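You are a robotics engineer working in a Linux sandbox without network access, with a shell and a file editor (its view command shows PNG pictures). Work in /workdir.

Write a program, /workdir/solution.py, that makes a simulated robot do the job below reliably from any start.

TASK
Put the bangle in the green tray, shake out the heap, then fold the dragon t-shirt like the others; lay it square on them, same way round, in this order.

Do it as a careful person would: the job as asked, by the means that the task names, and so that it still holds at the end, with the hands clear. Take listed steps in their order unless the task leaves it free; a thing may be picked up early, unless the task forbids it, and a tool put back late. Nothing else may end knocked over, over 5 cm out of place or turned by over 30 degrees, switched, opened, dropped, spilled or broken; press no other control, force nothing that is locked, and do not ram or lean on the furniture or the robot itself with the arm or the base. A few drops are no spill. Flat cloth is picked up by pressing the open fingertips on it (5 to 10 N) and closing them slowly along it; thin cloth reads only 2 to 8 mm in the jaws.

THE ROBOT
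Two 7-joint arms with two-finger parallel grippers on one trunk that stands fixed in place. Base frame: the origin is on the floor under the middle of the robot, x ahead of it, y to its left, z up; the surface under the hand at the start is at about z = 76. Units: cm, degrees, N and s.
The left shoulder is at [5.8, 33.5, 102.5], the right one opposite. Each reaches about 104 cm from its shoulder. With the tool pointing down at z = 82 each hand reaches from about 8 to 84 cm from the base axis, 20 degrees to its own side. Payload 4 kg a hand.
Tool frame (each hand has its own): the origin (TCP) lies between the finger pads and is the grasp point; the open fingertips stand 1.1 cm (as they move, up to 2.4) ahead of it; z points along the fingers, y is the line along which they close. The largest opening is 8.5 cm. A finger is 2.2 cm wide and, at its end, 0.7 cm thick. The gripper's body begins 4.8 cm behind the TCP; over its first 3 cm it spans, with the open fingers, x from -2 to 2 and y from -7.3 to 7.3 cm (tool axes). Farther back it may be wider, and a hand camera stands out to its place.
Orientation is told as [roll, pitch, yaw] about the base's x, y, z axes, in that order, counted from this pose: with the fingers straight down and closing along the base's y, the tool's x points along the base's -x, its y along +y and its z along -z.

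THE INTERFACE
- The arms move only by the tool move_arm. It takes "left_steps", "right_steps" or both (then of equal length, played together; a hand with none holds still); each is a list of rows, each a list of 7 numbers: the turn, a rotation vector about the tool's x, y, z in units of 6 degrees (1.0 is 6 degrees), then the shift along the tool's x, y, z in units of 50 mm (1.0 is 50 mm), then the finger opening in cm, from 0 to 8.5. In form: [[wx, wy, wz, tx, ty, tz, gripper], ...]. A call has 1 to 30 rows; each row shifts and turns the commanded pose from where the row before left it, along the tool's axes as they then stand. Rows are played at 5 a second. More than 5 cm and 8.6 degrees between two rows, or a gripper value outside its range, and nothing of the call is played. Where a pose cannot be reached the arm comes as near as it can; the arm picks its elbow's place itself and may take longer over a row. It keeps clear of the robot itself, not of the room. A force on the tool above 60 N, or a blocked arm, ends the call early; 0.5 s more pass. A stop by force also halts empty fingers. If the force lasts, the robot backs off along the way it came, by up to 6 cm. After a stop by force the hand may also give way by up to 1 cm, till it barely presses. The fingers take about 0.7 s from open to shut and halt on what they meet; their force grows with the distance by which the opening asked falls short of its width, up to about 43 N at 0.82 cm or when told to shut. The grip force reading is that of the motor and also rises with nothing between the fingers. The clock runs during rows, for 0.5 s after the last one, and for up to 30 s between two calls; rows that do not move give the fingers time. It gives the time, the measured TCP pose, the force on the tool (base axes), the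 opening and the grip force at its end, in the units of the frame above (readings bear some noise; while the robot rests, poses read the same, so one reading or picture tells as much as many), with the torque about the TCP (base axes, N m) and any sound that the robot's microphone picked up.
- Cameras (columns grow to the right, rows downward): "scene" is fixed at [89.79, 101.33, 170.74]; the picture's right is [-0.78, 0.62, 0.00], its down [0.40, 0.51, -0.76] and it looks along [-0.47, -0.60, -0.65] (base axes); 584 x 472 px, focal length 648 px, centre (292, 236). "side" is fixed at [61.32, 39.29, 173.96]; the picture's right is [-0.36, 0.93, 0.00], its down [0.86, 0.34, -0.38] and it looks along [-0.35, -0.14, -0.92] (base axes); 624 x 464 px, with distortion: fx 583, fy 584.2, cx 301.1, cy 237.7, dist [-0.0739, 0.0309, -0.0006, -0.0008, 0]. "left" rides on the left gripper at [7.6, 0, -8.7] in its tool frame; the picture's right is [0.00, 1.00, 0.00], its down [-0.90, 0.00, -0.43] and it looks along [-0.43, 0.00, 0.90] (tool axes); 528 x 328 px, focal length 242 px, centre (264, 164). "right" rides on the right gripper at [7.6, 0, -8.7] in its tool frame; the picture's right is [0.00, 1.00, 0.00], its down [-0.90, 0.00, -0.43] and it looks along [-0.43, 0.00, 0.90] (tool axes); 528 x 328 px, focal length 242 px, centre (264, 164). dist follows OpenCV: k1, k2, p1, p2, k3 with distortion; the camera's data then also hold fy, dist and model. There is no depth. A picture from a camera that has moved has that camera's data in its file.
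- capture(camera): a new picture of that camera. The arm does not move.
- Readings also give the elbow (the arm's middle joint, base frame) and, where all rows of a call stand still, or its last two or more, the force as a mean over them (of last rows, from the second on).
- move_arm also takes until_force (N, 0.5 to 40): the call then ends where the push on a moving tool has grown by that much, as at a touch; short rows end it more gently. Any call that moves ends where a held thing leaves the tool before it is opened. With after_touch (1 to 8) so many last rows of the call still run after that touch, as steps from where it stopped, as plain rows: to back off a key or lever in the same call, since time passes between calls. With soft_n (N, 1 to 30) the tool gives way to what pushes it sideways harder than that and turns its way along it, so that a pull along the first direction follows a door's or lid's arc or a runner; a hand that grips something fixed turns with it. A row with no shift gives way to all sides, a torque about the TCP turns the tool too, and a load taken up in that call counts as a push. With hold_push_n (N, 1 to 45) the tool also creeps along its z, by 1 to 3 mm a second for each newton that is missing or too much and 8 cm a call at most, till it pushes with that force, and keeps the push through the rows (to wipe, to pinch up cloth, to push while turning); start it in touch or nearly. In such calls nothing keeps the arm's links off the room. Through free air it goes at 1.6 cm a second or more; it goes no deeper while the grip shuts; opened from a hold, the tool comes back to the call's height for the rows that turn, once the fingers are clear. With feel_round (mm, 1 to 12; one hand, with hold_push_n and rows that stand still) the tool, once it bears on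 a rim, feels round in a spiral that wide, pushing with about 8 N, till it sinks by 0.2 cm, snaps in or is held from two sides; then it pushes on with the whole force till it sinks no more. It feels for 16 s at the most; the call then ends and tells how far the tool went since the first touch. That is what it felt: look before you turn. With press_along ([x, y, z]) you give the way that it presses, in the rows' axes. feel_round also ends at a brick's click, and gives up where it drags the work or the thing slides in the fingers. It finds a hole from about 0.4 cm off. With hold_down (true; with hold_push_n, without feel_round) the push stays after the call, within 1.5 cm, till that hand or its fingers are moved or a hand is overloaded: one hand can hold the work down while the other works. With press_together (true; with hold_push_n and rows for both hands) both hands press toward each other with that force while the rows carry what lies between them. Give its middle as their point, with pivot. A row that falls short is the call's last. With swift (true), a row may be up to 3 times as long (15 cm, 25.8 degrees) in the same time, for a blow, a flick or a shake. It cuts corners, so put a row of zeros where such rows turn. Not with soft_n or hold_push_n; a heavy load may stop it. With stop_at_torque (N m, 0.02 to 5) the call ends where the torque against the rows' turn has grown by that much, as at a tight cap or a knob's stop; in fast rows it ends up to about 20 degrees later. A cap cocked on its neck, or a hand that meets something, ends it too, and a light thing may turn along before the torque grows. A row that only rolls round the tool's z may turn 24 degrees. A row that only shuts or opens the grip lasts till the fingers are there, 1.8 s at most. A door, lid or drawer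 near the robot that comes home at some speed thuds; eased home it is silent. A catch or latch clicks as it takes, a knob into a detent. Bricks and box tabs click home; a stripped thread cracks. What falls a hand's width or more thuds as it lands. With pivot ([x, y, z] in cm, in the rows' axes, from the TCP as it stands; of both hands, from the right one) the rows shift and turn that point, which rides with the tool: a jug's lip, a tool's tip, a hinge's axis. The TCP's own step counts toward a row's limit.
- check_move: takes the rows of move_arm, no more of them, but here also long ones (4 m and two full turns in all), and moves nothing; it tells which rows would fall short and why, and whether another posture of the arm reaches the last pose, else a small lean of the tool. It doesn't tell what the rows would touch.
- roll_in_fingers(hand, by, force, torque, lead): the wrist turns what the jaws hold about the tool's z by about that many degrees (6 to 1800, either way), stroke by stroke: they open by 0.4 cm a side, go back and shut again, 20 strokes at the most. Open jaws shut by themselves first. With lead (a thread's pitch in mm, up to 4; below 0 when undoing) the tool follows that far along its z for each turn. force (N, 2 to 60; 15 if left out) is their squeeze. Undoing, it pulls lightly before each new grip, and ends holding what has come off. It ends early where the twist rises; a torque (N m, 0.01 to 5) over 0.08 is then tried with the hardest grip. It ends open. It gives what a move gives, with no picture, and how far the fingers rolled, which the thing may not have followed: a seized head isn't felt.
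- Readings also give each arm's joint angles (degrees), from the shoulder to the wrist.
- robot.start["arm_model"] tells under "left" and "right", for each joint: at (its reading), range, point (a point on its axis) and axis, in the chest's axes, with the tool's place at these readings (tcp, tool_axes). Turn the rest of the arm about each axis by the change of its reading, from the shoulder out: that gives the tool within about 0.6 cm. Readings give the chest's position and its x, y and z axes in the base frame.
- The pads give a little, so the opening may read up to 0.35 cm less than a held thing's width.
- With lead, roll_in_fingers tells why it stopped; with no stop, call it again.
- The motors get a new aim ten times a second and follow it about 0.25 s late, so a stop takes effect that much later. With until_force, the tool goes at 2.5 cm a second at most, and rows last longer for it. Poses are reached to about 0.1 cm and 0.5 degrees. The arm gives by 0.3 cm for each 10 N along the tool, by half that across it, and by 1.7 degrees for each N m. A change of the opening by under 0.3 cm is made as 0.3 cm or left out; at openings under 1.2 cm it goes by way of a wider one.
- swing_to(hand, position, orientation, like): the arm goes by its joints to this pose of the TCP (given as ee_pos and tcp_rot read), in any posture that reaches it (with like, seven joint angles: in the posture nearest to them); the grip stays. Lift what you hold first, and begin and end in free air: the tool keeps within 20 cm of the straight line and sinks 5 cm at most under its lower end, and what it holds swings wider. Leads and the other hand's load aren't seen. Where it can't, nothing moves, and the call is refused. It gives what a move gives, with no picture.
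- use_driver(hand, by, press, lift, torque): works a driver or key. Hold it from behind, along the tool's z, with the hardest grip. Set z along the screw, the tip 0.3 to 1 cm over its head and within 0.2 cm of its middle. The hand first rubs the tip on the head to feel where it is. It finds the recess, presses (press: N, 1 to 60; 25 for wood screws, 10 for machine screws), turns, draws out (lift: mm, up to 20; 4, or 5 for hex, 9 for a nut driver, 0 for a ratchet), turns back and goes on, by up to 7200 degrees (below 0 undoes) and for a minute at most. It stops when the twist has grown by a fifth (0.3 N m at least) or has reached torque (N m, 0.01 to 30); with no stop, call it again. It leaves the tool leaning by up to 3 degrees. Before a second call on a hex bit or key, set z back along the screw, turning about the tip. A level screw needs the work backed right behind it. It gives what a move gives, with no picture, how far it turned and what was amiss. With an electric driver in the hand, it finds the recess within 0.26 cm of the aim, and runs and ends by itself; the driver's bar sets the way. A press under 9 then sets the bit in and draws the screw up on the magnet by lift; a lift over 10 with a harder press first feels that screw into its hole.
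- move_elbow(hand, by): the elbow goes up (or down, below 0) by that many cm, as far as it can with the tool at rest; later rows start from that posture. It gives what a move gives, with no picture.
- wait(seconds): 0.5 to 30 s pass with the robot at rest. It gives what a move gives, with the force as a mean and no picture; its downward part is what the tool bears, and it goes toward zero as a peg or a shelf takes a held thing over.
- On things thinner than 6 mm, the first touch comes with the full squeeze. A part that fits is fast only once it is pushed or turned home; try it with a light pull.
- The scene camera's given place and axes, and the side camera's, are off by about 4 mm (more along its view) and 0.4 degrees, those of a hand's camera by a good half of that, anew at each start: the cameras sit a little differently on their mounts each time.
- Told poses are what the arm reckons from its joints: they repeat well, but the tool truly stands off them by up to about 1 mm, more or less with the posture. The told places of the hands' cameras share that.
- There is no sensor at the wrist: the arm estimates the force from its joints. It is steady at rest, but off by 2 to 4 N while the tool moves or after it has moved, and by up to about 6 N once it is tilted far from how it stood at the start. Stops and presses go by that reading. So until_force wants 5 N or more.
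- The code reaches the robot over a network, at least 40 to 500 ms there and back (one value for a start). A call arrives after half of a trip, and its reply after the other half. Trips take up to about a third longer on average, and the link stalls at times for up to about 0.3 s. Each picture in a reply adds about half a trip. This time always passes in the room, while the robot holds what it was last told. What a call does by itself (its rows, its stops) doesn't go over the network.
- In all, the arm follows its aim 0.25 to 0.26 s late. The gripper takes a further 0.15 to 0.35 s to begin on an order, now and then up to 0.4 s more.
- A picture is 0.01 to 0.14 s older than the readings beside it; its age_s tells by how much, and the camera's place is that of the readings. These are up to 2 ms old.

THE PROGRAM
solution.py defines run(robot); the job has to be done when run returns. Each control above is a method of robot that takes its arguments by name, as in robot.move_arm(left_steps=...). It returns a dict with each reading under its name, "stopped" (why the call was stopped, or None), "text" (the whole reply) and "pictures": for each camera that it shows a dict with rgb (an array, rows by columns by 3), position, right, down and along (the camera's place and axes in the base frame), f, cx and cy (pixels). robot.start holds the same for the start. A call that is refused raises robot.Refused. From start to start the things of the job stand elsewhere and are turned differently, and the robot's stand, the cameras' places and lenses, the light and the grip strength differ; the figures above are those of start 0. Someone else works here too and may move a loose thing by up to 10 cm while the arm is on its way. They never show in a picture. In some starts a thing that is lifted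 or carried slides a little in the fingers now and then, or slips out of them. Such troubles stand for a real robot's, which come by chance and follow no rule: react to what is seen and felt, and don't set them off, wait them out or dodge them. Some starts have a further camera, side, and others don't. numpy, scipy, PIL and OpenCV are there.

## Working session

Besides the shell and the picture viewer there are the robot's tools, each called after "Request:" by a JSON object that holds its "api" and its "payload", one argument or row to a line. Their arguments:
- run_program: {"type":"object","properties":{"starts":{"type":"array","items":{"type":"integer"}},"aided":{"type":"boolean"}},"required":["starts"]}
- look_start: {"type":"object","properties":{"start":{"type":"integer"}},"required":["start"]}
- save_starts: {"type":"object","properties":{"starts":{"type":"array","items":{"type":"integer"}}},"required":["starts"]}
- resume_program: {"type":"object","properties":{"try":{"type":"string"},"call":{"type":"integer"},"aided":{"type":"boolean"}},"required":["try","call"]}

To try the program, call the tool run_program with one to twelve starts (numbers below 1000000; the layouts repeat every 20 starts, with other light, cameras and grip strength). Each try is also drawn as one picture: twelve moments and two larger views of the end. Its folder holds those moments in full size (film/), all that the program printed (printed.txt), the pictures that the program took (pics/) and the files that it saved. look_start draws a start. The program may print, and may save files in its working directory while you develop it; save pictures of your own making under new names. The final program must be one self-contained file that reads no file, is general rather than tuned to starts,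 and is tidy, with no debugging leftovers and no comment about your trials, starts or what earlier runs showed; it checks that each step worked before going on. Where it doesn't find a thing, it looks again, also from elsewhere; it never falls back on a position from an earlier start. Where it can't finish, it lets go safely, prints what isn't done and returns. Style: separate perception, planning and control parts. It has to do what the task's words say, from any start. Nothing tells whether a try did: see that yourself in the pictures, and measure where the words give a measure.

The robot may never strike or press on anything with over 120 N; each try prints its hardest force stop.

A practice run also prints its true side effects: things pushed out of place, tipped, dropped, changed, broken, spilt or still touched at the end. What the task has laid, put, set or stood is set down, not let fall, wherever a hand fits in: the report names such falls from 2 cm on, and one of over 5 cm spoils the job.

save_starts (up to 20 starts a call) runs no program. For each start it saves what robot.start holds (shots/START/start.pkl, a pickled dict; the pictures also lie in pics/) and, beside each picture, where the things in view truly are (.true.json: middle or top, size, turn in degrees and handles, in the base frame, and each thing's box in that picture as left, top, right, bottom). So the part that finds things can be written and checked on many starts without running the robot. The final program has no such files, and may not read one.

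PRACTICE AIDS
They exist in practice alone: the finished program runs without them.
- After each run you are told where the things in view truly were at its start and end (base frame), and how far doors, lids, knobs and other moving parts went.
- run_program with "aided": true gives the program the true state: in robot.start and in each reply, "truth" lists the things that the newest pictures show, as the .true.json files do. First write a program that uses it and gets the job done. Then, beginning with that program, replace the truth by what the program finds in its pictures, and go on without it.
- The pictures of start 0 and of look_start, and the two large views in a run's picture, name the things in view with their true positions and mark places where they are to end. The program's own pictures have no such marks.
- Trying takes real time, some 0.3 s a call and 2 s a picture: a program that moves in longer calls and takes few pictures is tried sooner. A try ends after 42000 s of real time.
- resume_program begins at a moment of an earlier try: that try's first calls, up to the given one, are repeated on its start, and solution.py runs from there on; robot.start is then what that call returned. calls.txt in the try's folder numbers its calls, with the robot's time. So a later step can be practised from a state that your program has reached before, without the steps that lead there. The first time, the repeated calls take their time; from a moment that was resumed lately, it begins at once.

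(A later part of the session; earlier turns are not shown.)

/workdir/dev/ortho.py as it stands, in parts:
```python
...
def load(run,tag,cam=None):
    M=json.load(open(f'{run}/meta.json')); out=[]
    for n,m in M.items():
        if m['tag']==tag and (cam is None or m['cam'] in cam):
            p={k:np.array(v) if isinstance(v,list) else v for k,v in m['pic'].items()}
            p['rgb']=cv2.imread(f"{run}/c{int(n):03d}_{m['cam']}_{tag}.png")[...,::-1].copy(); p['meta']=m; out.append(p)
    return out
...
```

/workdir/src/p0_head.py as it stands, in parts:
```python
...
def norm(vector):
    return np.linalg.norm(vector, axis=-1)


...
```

```bash
cd /workdir; cat dev/hooks.py; ls dev runs
```

```text
# ======== DEV HOOKS (not part of the final program)
import json as _json, time as _time, sys as _sys, traceback as _tb
CAP = 125 * 60
class _Cut(BaseException): pass
def _L(*a):
    with open('log.txt', 'a') as f: print(*a, file=f)
def _tag():
    f = _sys._getframe(2); names = []
    while f:
        if type(f.f_locals.get('self')).__name__ in ('Job', 'Arms') and f.f_code.co_name not in ('play', 'picture', 'move', 'fold_shirt', 'look', 'look_from', '<genexpr>', 'see_shirt', 'see_stack', '<listcomp>'): names.append(f.f_code.co_name)
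        f = f.f_back
    return '.'.join(names[::-1])
class _Robot:
    def __init__(s, r): s.r = r; s.start = r.start; s.Refused = r.Refused; s.t0 = _time.time(); s.n = 0; s.meta = {}; s.t = 0; s.t1 = None; s.last = {}
    def note(s, r, tag, n=''):
        s.n += 1; s.last = r; dt = r['time_s'] - s.t; s.t = r['time_s']
        _L(f"{s.n} [{_time.time()-s.t0:.0f}] t={s.t:.1f} +{dt:.1f} {tag} {n}", *[f"{h[0]}{np.round(r[h+'_ee_pos'],1).tolist()} F{np.round(r[h+'_force']).astype(int).tolist()} g{r[h+'_finger_gap']} q{np.round(r[h+'_joint angles']).astype(int).tolist()}".replace(', ', ',') for h in HANDS], r['stopped'] or '', *[l for l in r['text'].split('\n') if not l.startswith(('left_', 'right_', 'time_s', 'chest')) and 'allow a turn' not in l])
        return r
    def move_arm(s, **k):
        tag = _tag()
        if tag == 'stack_up.undo' and _time.time() - s.t0 > CAP - 600: raise _Cut()
        r = s.note(s.r.move_arm(**k), tag, len(k.get('left_steps') or k.get('right_steps')))
        if tag.endswith(EXTRA):
            for cam in ('scene', 'left', 'right'): s.save(cam, 'x.' + tag)
        return r
    def swing_to(s, **k): return s.note(s.r.swing_to(**k), _tag())
    def move_elbow(s, **k): return s.note(s.r.move_elbow(**k), _tag())
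    def wait(s, **k): return s.note(s.r.wait(**k), _tag())
    def __getattr__(s, n): return getattr(s.r, n)
    def save(s, cam, tag):
        r = s.r.capture(camera=cam); s.n += 1
        _L(f"{s.n} cap {cam} {tag}", *[(t['own_corners'], t['lies_open']) for t in r.get('truth', []) if 'dragon' in t['name'] and cam == 'right'])
        p = dict(r['pictures'][cam]); cv2.imwrite(f'c{s.n:03d}_{cam}_{tag}.png', p.pop('rgb')[..., ::-1])
        s.meta[s.n] = dict(cam=cam, tag=tag, pic=p, truth=r.get('truth'), t=s.t)
        _json.dump(s.meta, open('meta.json', 'w'), default=lambda a: a.tolist()); return r
    def capture(s, camera):
        tag = _tag(); r = s.save(camera, tag)
        if tag == 'open_out' and camera == 'left' and _time.time() - s.t0 > CAP: raise _Cut()
        return r
EXTRA = ('turn_in.release', 'carry', 'fold_across.release', 'lay_on_pile.release')
def _logged(owner, name):
    f = getattr(owner, name) if owner else globals()[name]
    def g(*a, **k):
        r = f(*a, **k)
        with np.printoptions(precision=1, suppress=True, legacy='1.25'): _L('  >', name, ' '.join(str({k: round(float(v), 1) for k, v in r.items()} if name == 'flaws' else r).split())[:400])
        return r
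    setattr(owner, name, g) if owner else globals().__setitem__(name, g)
for _o, _n in ((ShirtFit, 'best'), (Room, 'best_frame')): _logged(_o, _n)
for _n in 'side_holds box_round flaws untidiness far_crease near_crease find_pile find_bangle follow_tray find_hem over_hem tray_return'.split(): _logged(None, _n)
Mishap.__init__ = lambda s, *a: (_L('  ! Mishap', *a), Exception.__init__(s, *a))[1]
_run = run
def run(robot):
    v = round(robot.start['left_ee_pos'][1] * 100) % 2; _L('  # pile', ('hang', 'trail')[v])
    if v: ONTO_PILE[:3] = (36, 20), (16, 16), (6, 10)
    try: _run(_Robot(robot))
    except _Cut: print('cut')
    except Exception: _L(_tb.format_exc()); print(_tb.format_exc()[-300:])
dev:
base0.py
brief.py
build.sh
c.sh
chroma.py
cost.py
dry.py
e1.py
e2.py
e3.py
e4.py
ed.py
gridv.py
hooks.py
ik.py
kin.py
looks.py
mock.py
mock_steps.py
mont.py
ortho.py
pilev.py
seq.py
stages.py
t_box.py
t_crease.py
t_cross.py
t_dec.py
t_fit4.py
t_fold.py
t_hang.py
t_look.py
t_mid.py
t_neck.py
t_neck2.py
t_pale.py
t_pile.py
t_pile2.py
t_plan.py
t_side.py
t_strip.py
t_survey.py
t_twist.py
tray_test.py
trouble.sh
view.py
w12.py

runs:
002_start0
003_start1
003_start12
003_start13
003_start18
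003_start2
003_start6
003_start7
003_start8
004_start0
004_start1
004_start10
004_start11
004_start14
004_start16
004_start19
004_start2
004_start3
004_start5
004_start6
004_start7
005_start0
005_start1
005_start2
005_start3
005_start4
005_start5
005_start6
005_start7
005_start8
005_start9
006_start10
006_start11
006_start12
006_start13
006_start14
006_start15
006_start16
006_start17
006_start18
006_start19
007_start0
007_start1
007_start10
007_start12
007_start16
007_start18
007_start19
007_start2
007_start3
007_start5
007_start7
007_start8
008_start0
008_start1
008_start12
008_start14
008_start18
008_start19
008_start2
008_start3
008_start5
008_start6
008_start7
008_start8
009_start0
009_start1
009_start12
009_start18
009_start6
010_start1
010_start12
010_start18
010_start6
011_start0
011_start1
011_start12
011_start14
011_start18
011_start19
011_start2
011_start3
011_start5
011_start6
011_start7
011_start8
012_start20
012_start21
012_start22
012_start23
012_start24
012_start27
012_start28
012_start31
012_start32
012_start34
012_start37
012_start38
013_start0
013_start15
013_start18
013_start7
014_start15
014_start18
015_start41
015_start42
015_start45
015_start46
015_start49
015_start50
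015_start53
015_start55
015_start56
015_start57
015_start58
015_start59
```

```bash
cd /workdir; sed -n 275,325p src/p2_planning.py; cat dev/w12.py dev/stages.py dev/pilev.py dev/t_pale.py dev/seq.py
```

```text
        def detour(origins, heading):
            aside = [np.abs((origins + 14 * unit(heading) - stack.middle) @ unit(stack.heading + 90)) for stack in (strip, pile)]
            return 0.004 * aside[0] ** 2 + 0.002 * aside[1] ** 2 + 0.05 * norm(origins - pile.middle) \
                + 0.003 * (wrap(heading - strip.heading - 180) ** 2 + wrap(heading - pile.heading) ** 2)

        frame = self.best_frame(range(60, 111, 2), [point for point, _ in corners], [(point, 7, 2) for point, _ in corners],
                                corners, [], detour)
        return Stack(frame.place((0, pile.length / 2)), frame.heading, pile.length, strip.width)


def free_hold(shirt, sight, point):
    """Where a point of the shirt can be pinched without another part of it, or None."""
    beyond = shirt.beyond(point)
    place = shirt.place(mirrored(point, unit(shirt.flap), shirt.crease) if beyond > 0 else point)
    other = shirt.parts()[0 if beyond > 0 else 1].astype(np.float32)
    overlaps = len(other) > 2 and cv2.pointPolygonTest(other, tuple(place), True) > -1.5
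    hold = sight.inside(place)
    return None if overlaps and abs(beyond) > 5 or norm(hold - place) > 8 else hold


def hem_twist(shirt, sight):
    """How far the hand at the hem has to turn so that its corner opens as the shirt is hung up."""
    if lies_open(shirt):
        return 45
    main, turned = (filled(part) for part in shirt.parts())
    if area(sight.ink & grown(main & turned, -2.5)) > 40:
        return 15
    return 45 if area(sight.ink) > 0.8 * np.pi * PRINT_RADIUS ** 2 else 150 if sight.ink.any() else 120


def side_holds(shirt, sight, room):
    """Grips on the hem corner and the shoulder of one side, and the twist for the hem; or None.

    An open shirt is best taken by its near side, any other by the side that brings it to lie face down."""
    preferred, twist = -1 if shirt.face_up or lies_open(shirt) else 1, hem_twist(shirt, sight)
    for side in (preferred, -preferred):
        places = [free_hold(shirt, sight, point * [side, 1]) for point in (HEM_HOLD, SHOULDER_HOLD)]
        if any(place is None for place in places):
            continue
        heading = bearing(places[1] - places[0])
        turn = wrap(-100 - heading)
        grips = grip_pair(places, (heading, heading), (turn + twist, turn))
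        if grips and all(map(room.admits, grips.values())) and abs(wrap(heading + 90)) < 85 and norm(places[1] - places[0]) > 25:
            return grips, twist
    return None


def lies_open(shirt):
    """Whether no more than a sleeve or an edge is turned over."""
    return shirt.beyond([(u, v) for u in (-19, 19) for v in (3, 60)]).max() < 0

"""world of a run: table, looks by tag"""
from gridv import *
import re,glob,pickle,os
np.set_printoptions(precision=1,suppress=True,linewidth=200)
def runs(run,only=()):
    for d in sorted(glob.glob(f'/workdir/runs/{run}_start*'),key=lambda d:int(d.split('start')[1])):
        s=d.split('start')[1]
        if not only or s in only: yield s,d
def table(d,L=None):
    L=L or looks(d); T=S.Table(L[min(L)]); A=list(pics(d).values())
    p=truth(A,'folded orange'); t=truth(A,'green tray')
    if p:
        pile=S.Stack(np.array(p['centre'][:2])-[0,.7],90+S.wrap(p['yaw'],90),36.5,28.3)
        tray=S.Stack(np.array(t['centre'][:2]),t['yaw'],13,13).corners()
        T.taken|=S.grown(S.filled(pile.corners(),tray),1); T.pile,T.tray=pile,tray
    return T
"""stages.py RUN COLS starts : flat, far fold, strip, packet on table, packet on pile"""
from w12 import *
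ims=[];lab=[]; K=float(os.environ.get('K',4.6))
for s,d in runs(sys.argv[1],sys.argv[3:]):
    L=looks(d); A=pics(d); tag=lambda n:L[n][0]['meta']['tag']
    for n3 in [n for n in L if tag(n)=='stack_up']:
        n1,n2=[n for n in L if n<n3 and tag(n).startswith('fold_sides')][-2:]; n0=max(n for n in L if n<n1 and tag(n)=='open_out'); row=[]
        t=truth(L[n0]); o=np.mean(t['own_corners'][:2],0)[:2]; hd=S.bearing(np.array(t['neck'][:2])-o)
        row+=[framed(L[n],o,hd,ur,(-4,70),K,grid=False)[0] for n,ur in((n0,(-37,30)),(n1,(-35,19)),(n2,(-18,19)))]
        t=truth(L[n3]); a=framed(L[n3],t['centre'][:2],87,(-20,20),(-20,26),K*.8,78,False)[0]
        p=next((p for n,p in A.items() if n3+2<n<n3+25 and p['meta']['tag']=='stack_up' and p['meta']['cam']=='right'),None)
        b=framed([p],truth([p])['centre'][:2],90,(-20,20),(-20,26),K*.8,82,False)[0] if p else 0*a
        c=np.vstack([a,b]); row.append(cv2.resize(c,(c.shape[1],row[0].shape[0])))
        ims.append(np.hstack(row)); lab.append(f'{s}:{n0}')
mont(ims,int(sys.argv[2]),'/workdir/tmp/m.png',ims[0].shape[1],lab)
"""pilev.py RUN COLS starts : pile looks with the truth box"""
from gridv import *
ims=[];lab=[]
for s,lo,hi in sel(sys.argv[3:]):
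    A=pics(f'/workdir/runs/{sys.argv[1]}_start{s}'); t=truth(list(A.values()),'folded orange')
    for n,p in A.items():
        if lo<=n<=hi and p['meta']['cam']=='right' and not p['meta']['tag'].startswith('x.') and p['position'][1]<-20 and p['position'][2]>120 and (lo or 'measure' not in p['meta']['tag']):
            im,to=framed([p],t['centre'][:2],90+S.wrap(t['yaw'],90),(-22,22),(-25,32),9,80.5,False)
            cv2.polylines(im,[to(np.array([(1,1),(1,-1),(-1,-1),(-1,1)])*[14.3,18.6])],True,(255,0,0),1); ims.append(im); lab.append(f'{s}:{n}')
mont(ims,int(sys.argv[2]),'/workdir/tmp/m.png',None,lab)
from w12 import *
from t_cross import frames
ims=[];lab=[]
def show(p,F,z,draw):
    v=S.TopView(p,z); im=np.ascontiguousarray((np.exp(v.colour)-8).clip(0,255).astype(np.uint8)[...,::-1]); draw(im)
    i,j=S.cells(F.middle)[::-1]; ims.append(up(np.pad(im,((80,80),(80,80),(0,0)))[i+15:i+145,j+5:j+155]))
for s,d in runs(sys.argv[1],sys.argv[2:]):
        A=pics(d)
        for n0,F in frames(d):
            p=next((p for n,p in A.items() if n>n0 and p['meta']['cam']=='right'),None); F=S.Stack(F.place(15,0),F.heading,30,28)
            h=S.find_hem(p,F) if p else None
            if h is not None: print(s,'hem',*F.locate(h),'mid',F.locate(h.mean(0)),'edge turn %.0f'%S.wrap(S.bearing(h[0]-h[1])-90-F.heading))
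            if p and os.environ.get('HEM'): show(p,F,76.8,lambda im:[dot(im,c,(0,0,255)) for c in (h if h is not None else [])]); lab.append(s)
        for n,p in A.items():
            if p['meta']['cam']=='right' and p['position'][1]<-20 and p['position'][2]>115 and not p['meta']['tag'].startswith('x.'):
                if 'measure_pile' in p['meta']['tag']: before=p; continue
                pile=S.find_pile(before,np.array(before['position'][:2])); g=S.find_on_pile(before,p,pile)
                def draw(im):
                    poly(im,pile.corners(),(0,0,0))
                    if g: outline(im,g.cloth,(255,0,0)); outline(im,g.ink,(0,255,0))
                show(p,pile,81.3,draw); lab.append(f'{s}:{n}')
                if g and 1: print(s,n,{k:round(float(v),1) for k,v in S.flaws(g,pile).items()},round(S.untidiness(g,pile),2))
mont(ims,5,'/workdir/tmp/m.png',380,lab)
"""seq.py RUN COLS start:from-to ... : looks cropped round the shirt, +y up, robot at the left"""
import os
from gridv import *
ims=[];lab=[]
K=int(os.environ.get('K',5)); H=int(os.environ.get('H',40))
for s,lo,hi in sel(sys.argv[3:]):
    for n,P in looks(f'/workdir/runs/{sys.argv[1]}_start{s}').items():
        if lo<=n<=hi and truth(P):
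            t=truth(P); o=np.round(np.array(t['centre'][:2])/10)*10 if os.environ.get('R') else t['centre'][:2]
            im,to=framed(P,o,90,(-H,H),(-H,H),K,grid=bool(os.environ.get('G')))
            for c,col in zip(t['own_corners']+[t['neck']],((255,0,0),(0,0,255),(0,140,255),(255,200,0),(255,0,255))): cv2.circle(im,tuple(map(int,to((o[0]-c[0],c[1]-o[1])))),3,col,-1)
            ims.append(im); lab.append(f'{s}:{n} ({o[0]:.0f},{o[1]:.0f})')
mont(ims,int(sys.argv[2]),'/workdir/tmp/m.png',ims[0].shape[1],lab)
```

```bash
cd /workdir; ls runs/015_start55 | head -100; grep -h "flaws\|# pile" runs/015_start55/log.txt; python3 - <<'E'
import json
m=json.load(open('/workdir/runs/015_start55/meta.json'))
k=sorted(m,key=int)
for kk in k:
    if 'stack_up' in m[kk]['tag'] and m[kk]['cam']=='scene' and 'release' in m[kk]['tag']:
        print(kk,m[kk]['tag']); 
        for t in m[kk]['truth']: print(t)
E
```

```text
c004_left_put_bangle_away.search.png
c006_left_put_bangle_away.search.png
c008_left_put_bangle_away.search.png
c013_left_put_bangle_away.carry_bangle.png
c015_left_put_bangle_away.carry_bangle.png
c017_left_put_bangle_away.carry_bangle.png
c022_left_put_bangle_away.search.png
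c024_left_put_bangle_away.search.png
c026_left_put_bangle_away.search.png
c028_right_survey.png
c029_left_survey.png
c032_right_survey.measure_pile.png
c034_right_open_out.png
c035_left_open_out.png
c043_right_open_out.shake_out.png
c044_left_open_out.shake_out.png
c054_right_open_out.shake_out.spread.png
c055_left_open_out.shake_out.spread.png
c066_right_open_out.png
c067_left_open_out.png
c078_right_open_out.png
c079_left_open_out.png
c085_scene_x.fold_sides.turn_in.release.png
c086_left_x.fold_sides.turn_in.release.png
c087_right_x.fold_sides.turn_in.release.png
c093_scene_x.fold_sides.turn_in.release.png
c094_left_x.fold_sides.turn_in.release.png
c095_right_x.fold_sides.turn_in.release.png
c097_right_fold_sides.png
c098_left_fold_sides.png
c104_scene_x.fold_sides.turn_in.release.png
c105_left_x.fold_sides.turn_in.release.png
c106_right_x.fold_sides.turn_in.release.png
c108_right_fold_sides.png
c109_left_fold_sides.png
c114_scene_x.fold_across.carry.png
c115_left_x.fold_across.carry.png
c116_right_x.fold_across.carry.png
c118_scene_x.fold_across.carry.png
c119_left_x.fold_across.carry.png
c120_right_x.fold_across.carry.png
c121_right_fold_across.png
c123_scene_x.fold_across.carry.png
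c124_left_x.fold_across.carry.png
c125_right_x.fold_across.carry.png
c127_scene_x.fold_across.release.png
c128_left_x.fold_across.release.png
c129_right_x.fold_across.release.png
c132_right_stack_up.measure_pile.png
c134_right_stack_up.png
c135_left_stack_up.png
c140_scene_x.stack_up.lay_on_pile.carry.png
c141_left_x.stack_up.lay_on_pile.carry.png
c142_right_x.stack_up.lay_on_pile.carry.png
c144_scene_x.stack_up.lay_on_pile.release.png
c145_left_x.stack_up.lay_on_pile.release.png
c146_right_x.stack_up.lay_on_pile.release.png
c150_right_stack_up.png
c160_right_stack_up.undo.shake_out.png
c161_left_stack_up.undo.shake_out.png
c171_right_stack_up.undo.shake_out.spread.png
c172_left_stack_up.undo.shake_out.spread.png
c183_right_open_out.png
c184_left_open_out.png
calls.txt
film
film.png
log.txt
meta.json
pics
printed.txt
solution.py
  # pile trail
  > flaws {'length': 0.9, 'width': 0.8, 'sides': 0.7, 'collar': 3.2, 'print': -0.9, 'ridges': 1.4, 'place': 46.0}
  > flaws {'length': 2.2, 'width': 2.4, 'sides': 0.5, 'collar': 0.8, 'print': -1.3, 'ridges': 1.3, 'place': 1.9}
144 x.stack_up.lay_on_pile.release
{'name': 'bangle', 'centre': [45.8, 55.8, 77.6], 'size': [7.4, 7.4, 2.2], 'yaw': 177.0, 'tilt': 0, 'foot_top_z': [76.5, 78.7]}
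{'name': 'bangle tray', 'top': [45.9, 55.6, 76.5], 'size': [10.7, 10.7], 'yaw': -71.0}
{'name': 'dragon t-shirt', 'centre': [42.9, -38.7, 81.3], 'corners': [[57.9, -53.5, 82.6], [56.9, -20.1, 80.5], [29.4, -22.3, 81.0], [31.0, -54.9, 82.4]], 'top_z': 84.6, 'own_corners': [[38.9, -27.4, 80.8], [45.4, -28.7, 80.4], [43.3, -33.3, 81.3], [34.6, -36.4, 80.8]], 'lies_open': 0.29, 'neck': [41.1, -18.9, 80.1]}
{'name': 'folded orange t-shirt', 'centre': [44.0, -36.8, 78.9], 'size': [28.6, 37.2, 2.0], 'yaw': 2.0, 'tilt': 0, 'foot_top_z': [78.0, 79.9]}
{'name': 'folded green t-shirt', 'centre': [44.1, -36.0, 76.9], 'size': [28.6, 37.2, 2.0], 'yaw': 1.0, 'tilt': 0, 'foot_top_z': [75.6, 78.2]}
{'name': 'laptop', 'centre': [77.3, -40.4, 76.8], 'size': [33.0, 22.5, 1.6], 'yaw': -78.0, 'tilt': 0, 'foot_top_z': [76.0, 77.6], 'handles': [[80.8, -56.6, 76.9], [73.7, -24.3, 76.9]]}
```

```bash
cd /workdir/dev; python3 pilev.py 015 4
```

```text
Traceback (most recent call last):
  File "/workdir/dev/pilev.py", line 10, in <module>
    mont(ims,int(sys.argv[2]),'/workdir/tmp/m.png',None,lab)
    ~~~~^^^^^^^^^^^^^^^^^^^^^^^^^^^^^^^^^^^^^^^^^^^^^^^^^^^^
  File "/workdir/dev/mont.py", line 5, in mont
    H=max(i.shape[0] for i in ims); W=max(i.shape[1] for i in ims)
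ValueError: max() iterable argument is empty
```

View /workdir/tmp/m.png

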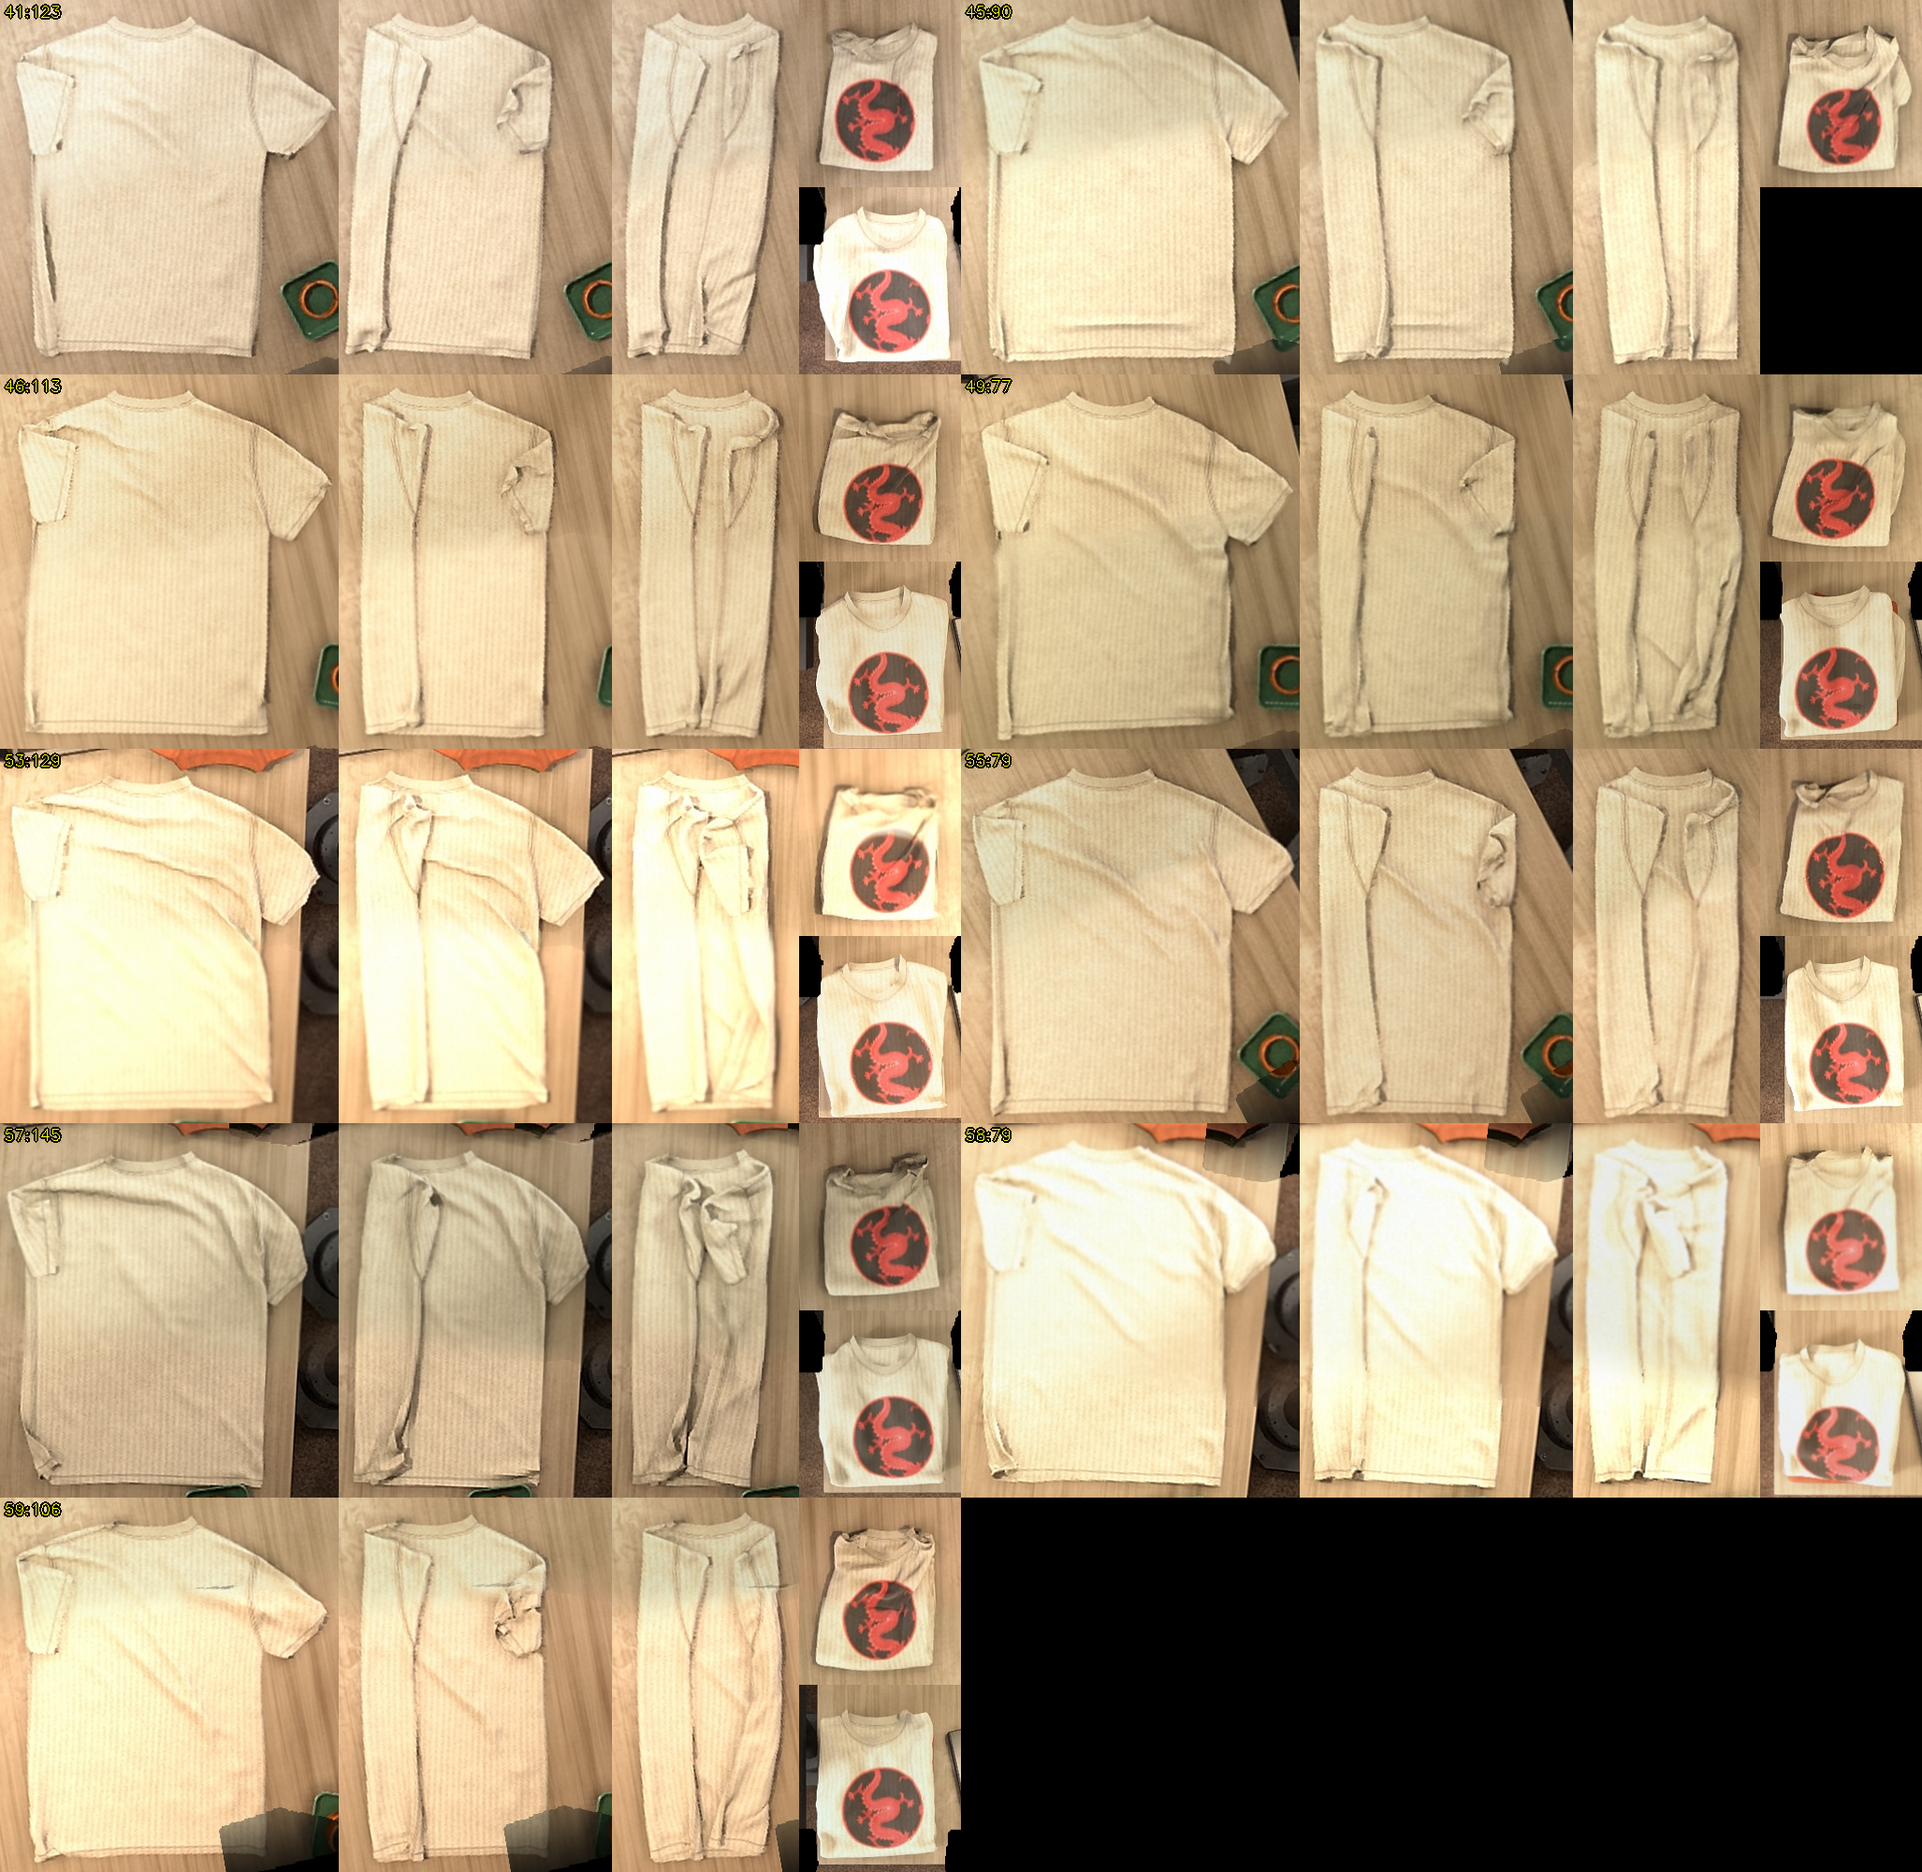

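```bash
cd /workdir/dev; python3 pilev.py 015 4 41 46 49 53 55 57 58 59; python3 - <<'E'
import json,glob,numpy as np
for d in sorted(glob.glob('/workdir/runs/01[25]_start*')):
    m=json.load(open(d+'/meta.json'))
    for kk in sorted(m,key=int):
        if m[kk]['cam']=='right' and m[kk]['pic']['position'][1]<-20 and m[kk]['pic']['position'][2]>120 and 'measure' not in m[kk]['tag'] and not m[kk]['tag'].startswith('x.'):
            T={t['name']:t for t in m[kk]['truth']}
            if 'dragon t-shirt' not in T: continue
            t=T['dragon t-shirt']; c=np.array(t['corners'])[:,:2]
            p=[tt for k2 in m for tt in (m[k2]['truth'] or []) if 'folded' in tt['name']][0]
            print(d[-11:],kk,'sides',np.round(np.linalg.norm(c-np.roll(c,-1,0),axis=1),1),'top',t['top_z'],'centre off',np.round(np.array(t['centre'])-p['centre'],1),'open',t['lies_open'])
E
```

```text
012_start20 151 sides [30.2 27.4 30.6 28.2] top 83.4 centre off [-0.7 -3.4  2.2] open 0.28
012_start21 167 sides [32.5 24.4 35.4 27. ] top 85.7 centre off [ 2.  -3.5  2.3] open 0.3
012_start23 168 sides [33.4 24.4 31.9 27.7] top 83.8 centre off [-0.4 -3.7  2.4] open 0.3
012_start24 150 sides [29.2 31.7 30.4 26.6] top 84.0 centre off [-1.4 -2.3  2.3] open 0.28
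012_start27 224 sides [25.7 31.8 25.1 28.7] top 84.7 centre off [-0.3 -2.1  2.5] open 0.26
012_start28 168 sides [31.8 24.2 31.2 26.7] top 83.6 centre off [ 0.3 -1.8  2.2] open 0.27
012_start31 203 sides [31.7 24.4 33.5 26.1] top 84.3 centre off [ 0.4 -2.9  2.4] open 0.29
012_start32 215 sides [28.1 30.  27.1 28.8] top 84.3 centre off [ 0.6 -2.8  2.4] open 0.28
012_start34 200 sides [28.8 27.5 29.5 26.8] top 84.1 centre off [-0.7 -3.4  2.4] open 0.28
015_start41 165 sides [22.5 33.9 26.2 33.6] top 112.5 centre off [ 4.3 30.5  9.9] open 0.27
015_start41 194 sides [33.1 34.2 29.6 27.4] top 84.1 centre off [-1.3 -1.5  1.8] open 0.34
015_start46 188 sides [32.2 33.2 31.2 27.4] top 84.5 centre off [-1.3 -1.7  2. ] open 0.33
015_start49 119 sides [21.1 36.5 23.2 40.6] top 111.8 centre off [ 5.4 31.   9.6] open 0.29
015_start49 148 sides [32.5 27.7 31.1 27.8] top 84.1 centre off [-0.9 -2.1  2.3] open 0.3
015_start53 197 sides [32.6 30.5 34.  28.3] top 84.7 centre off [-0.9 -1.4  2.4] open 0.33
015_start55 150 sides [33.4 27.6 32.6 26.9] top 84.6 centre off [-1.1 -1.9  2.4] open 0.29
015_start57 180 sides [35.  23.1 41.  20.3] top 112.6 centre off [ 3.7 31.8  9.6] open 0.28
015_start57 213 sides [32.  34.3 30.6 27.8] top 83.9 centre off [-1.8 -0.9  1.9] open 0.34
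015_start58 113 sides [24.1 40.2 17.7 39.8] top 112.2 centre off [ 4.1 33.9  8.8] open 0.29
015_start58 142 sides [30.1 29.2 27.3 31.8] top 84.1 centre off [ 1.1 -0.1  2.2] open 0.3
015_start59 178 sides [33.4 25.9 33.4 28.1] top 84.5 centre off [-0.3 -1.7  2.4] open 0.3
```

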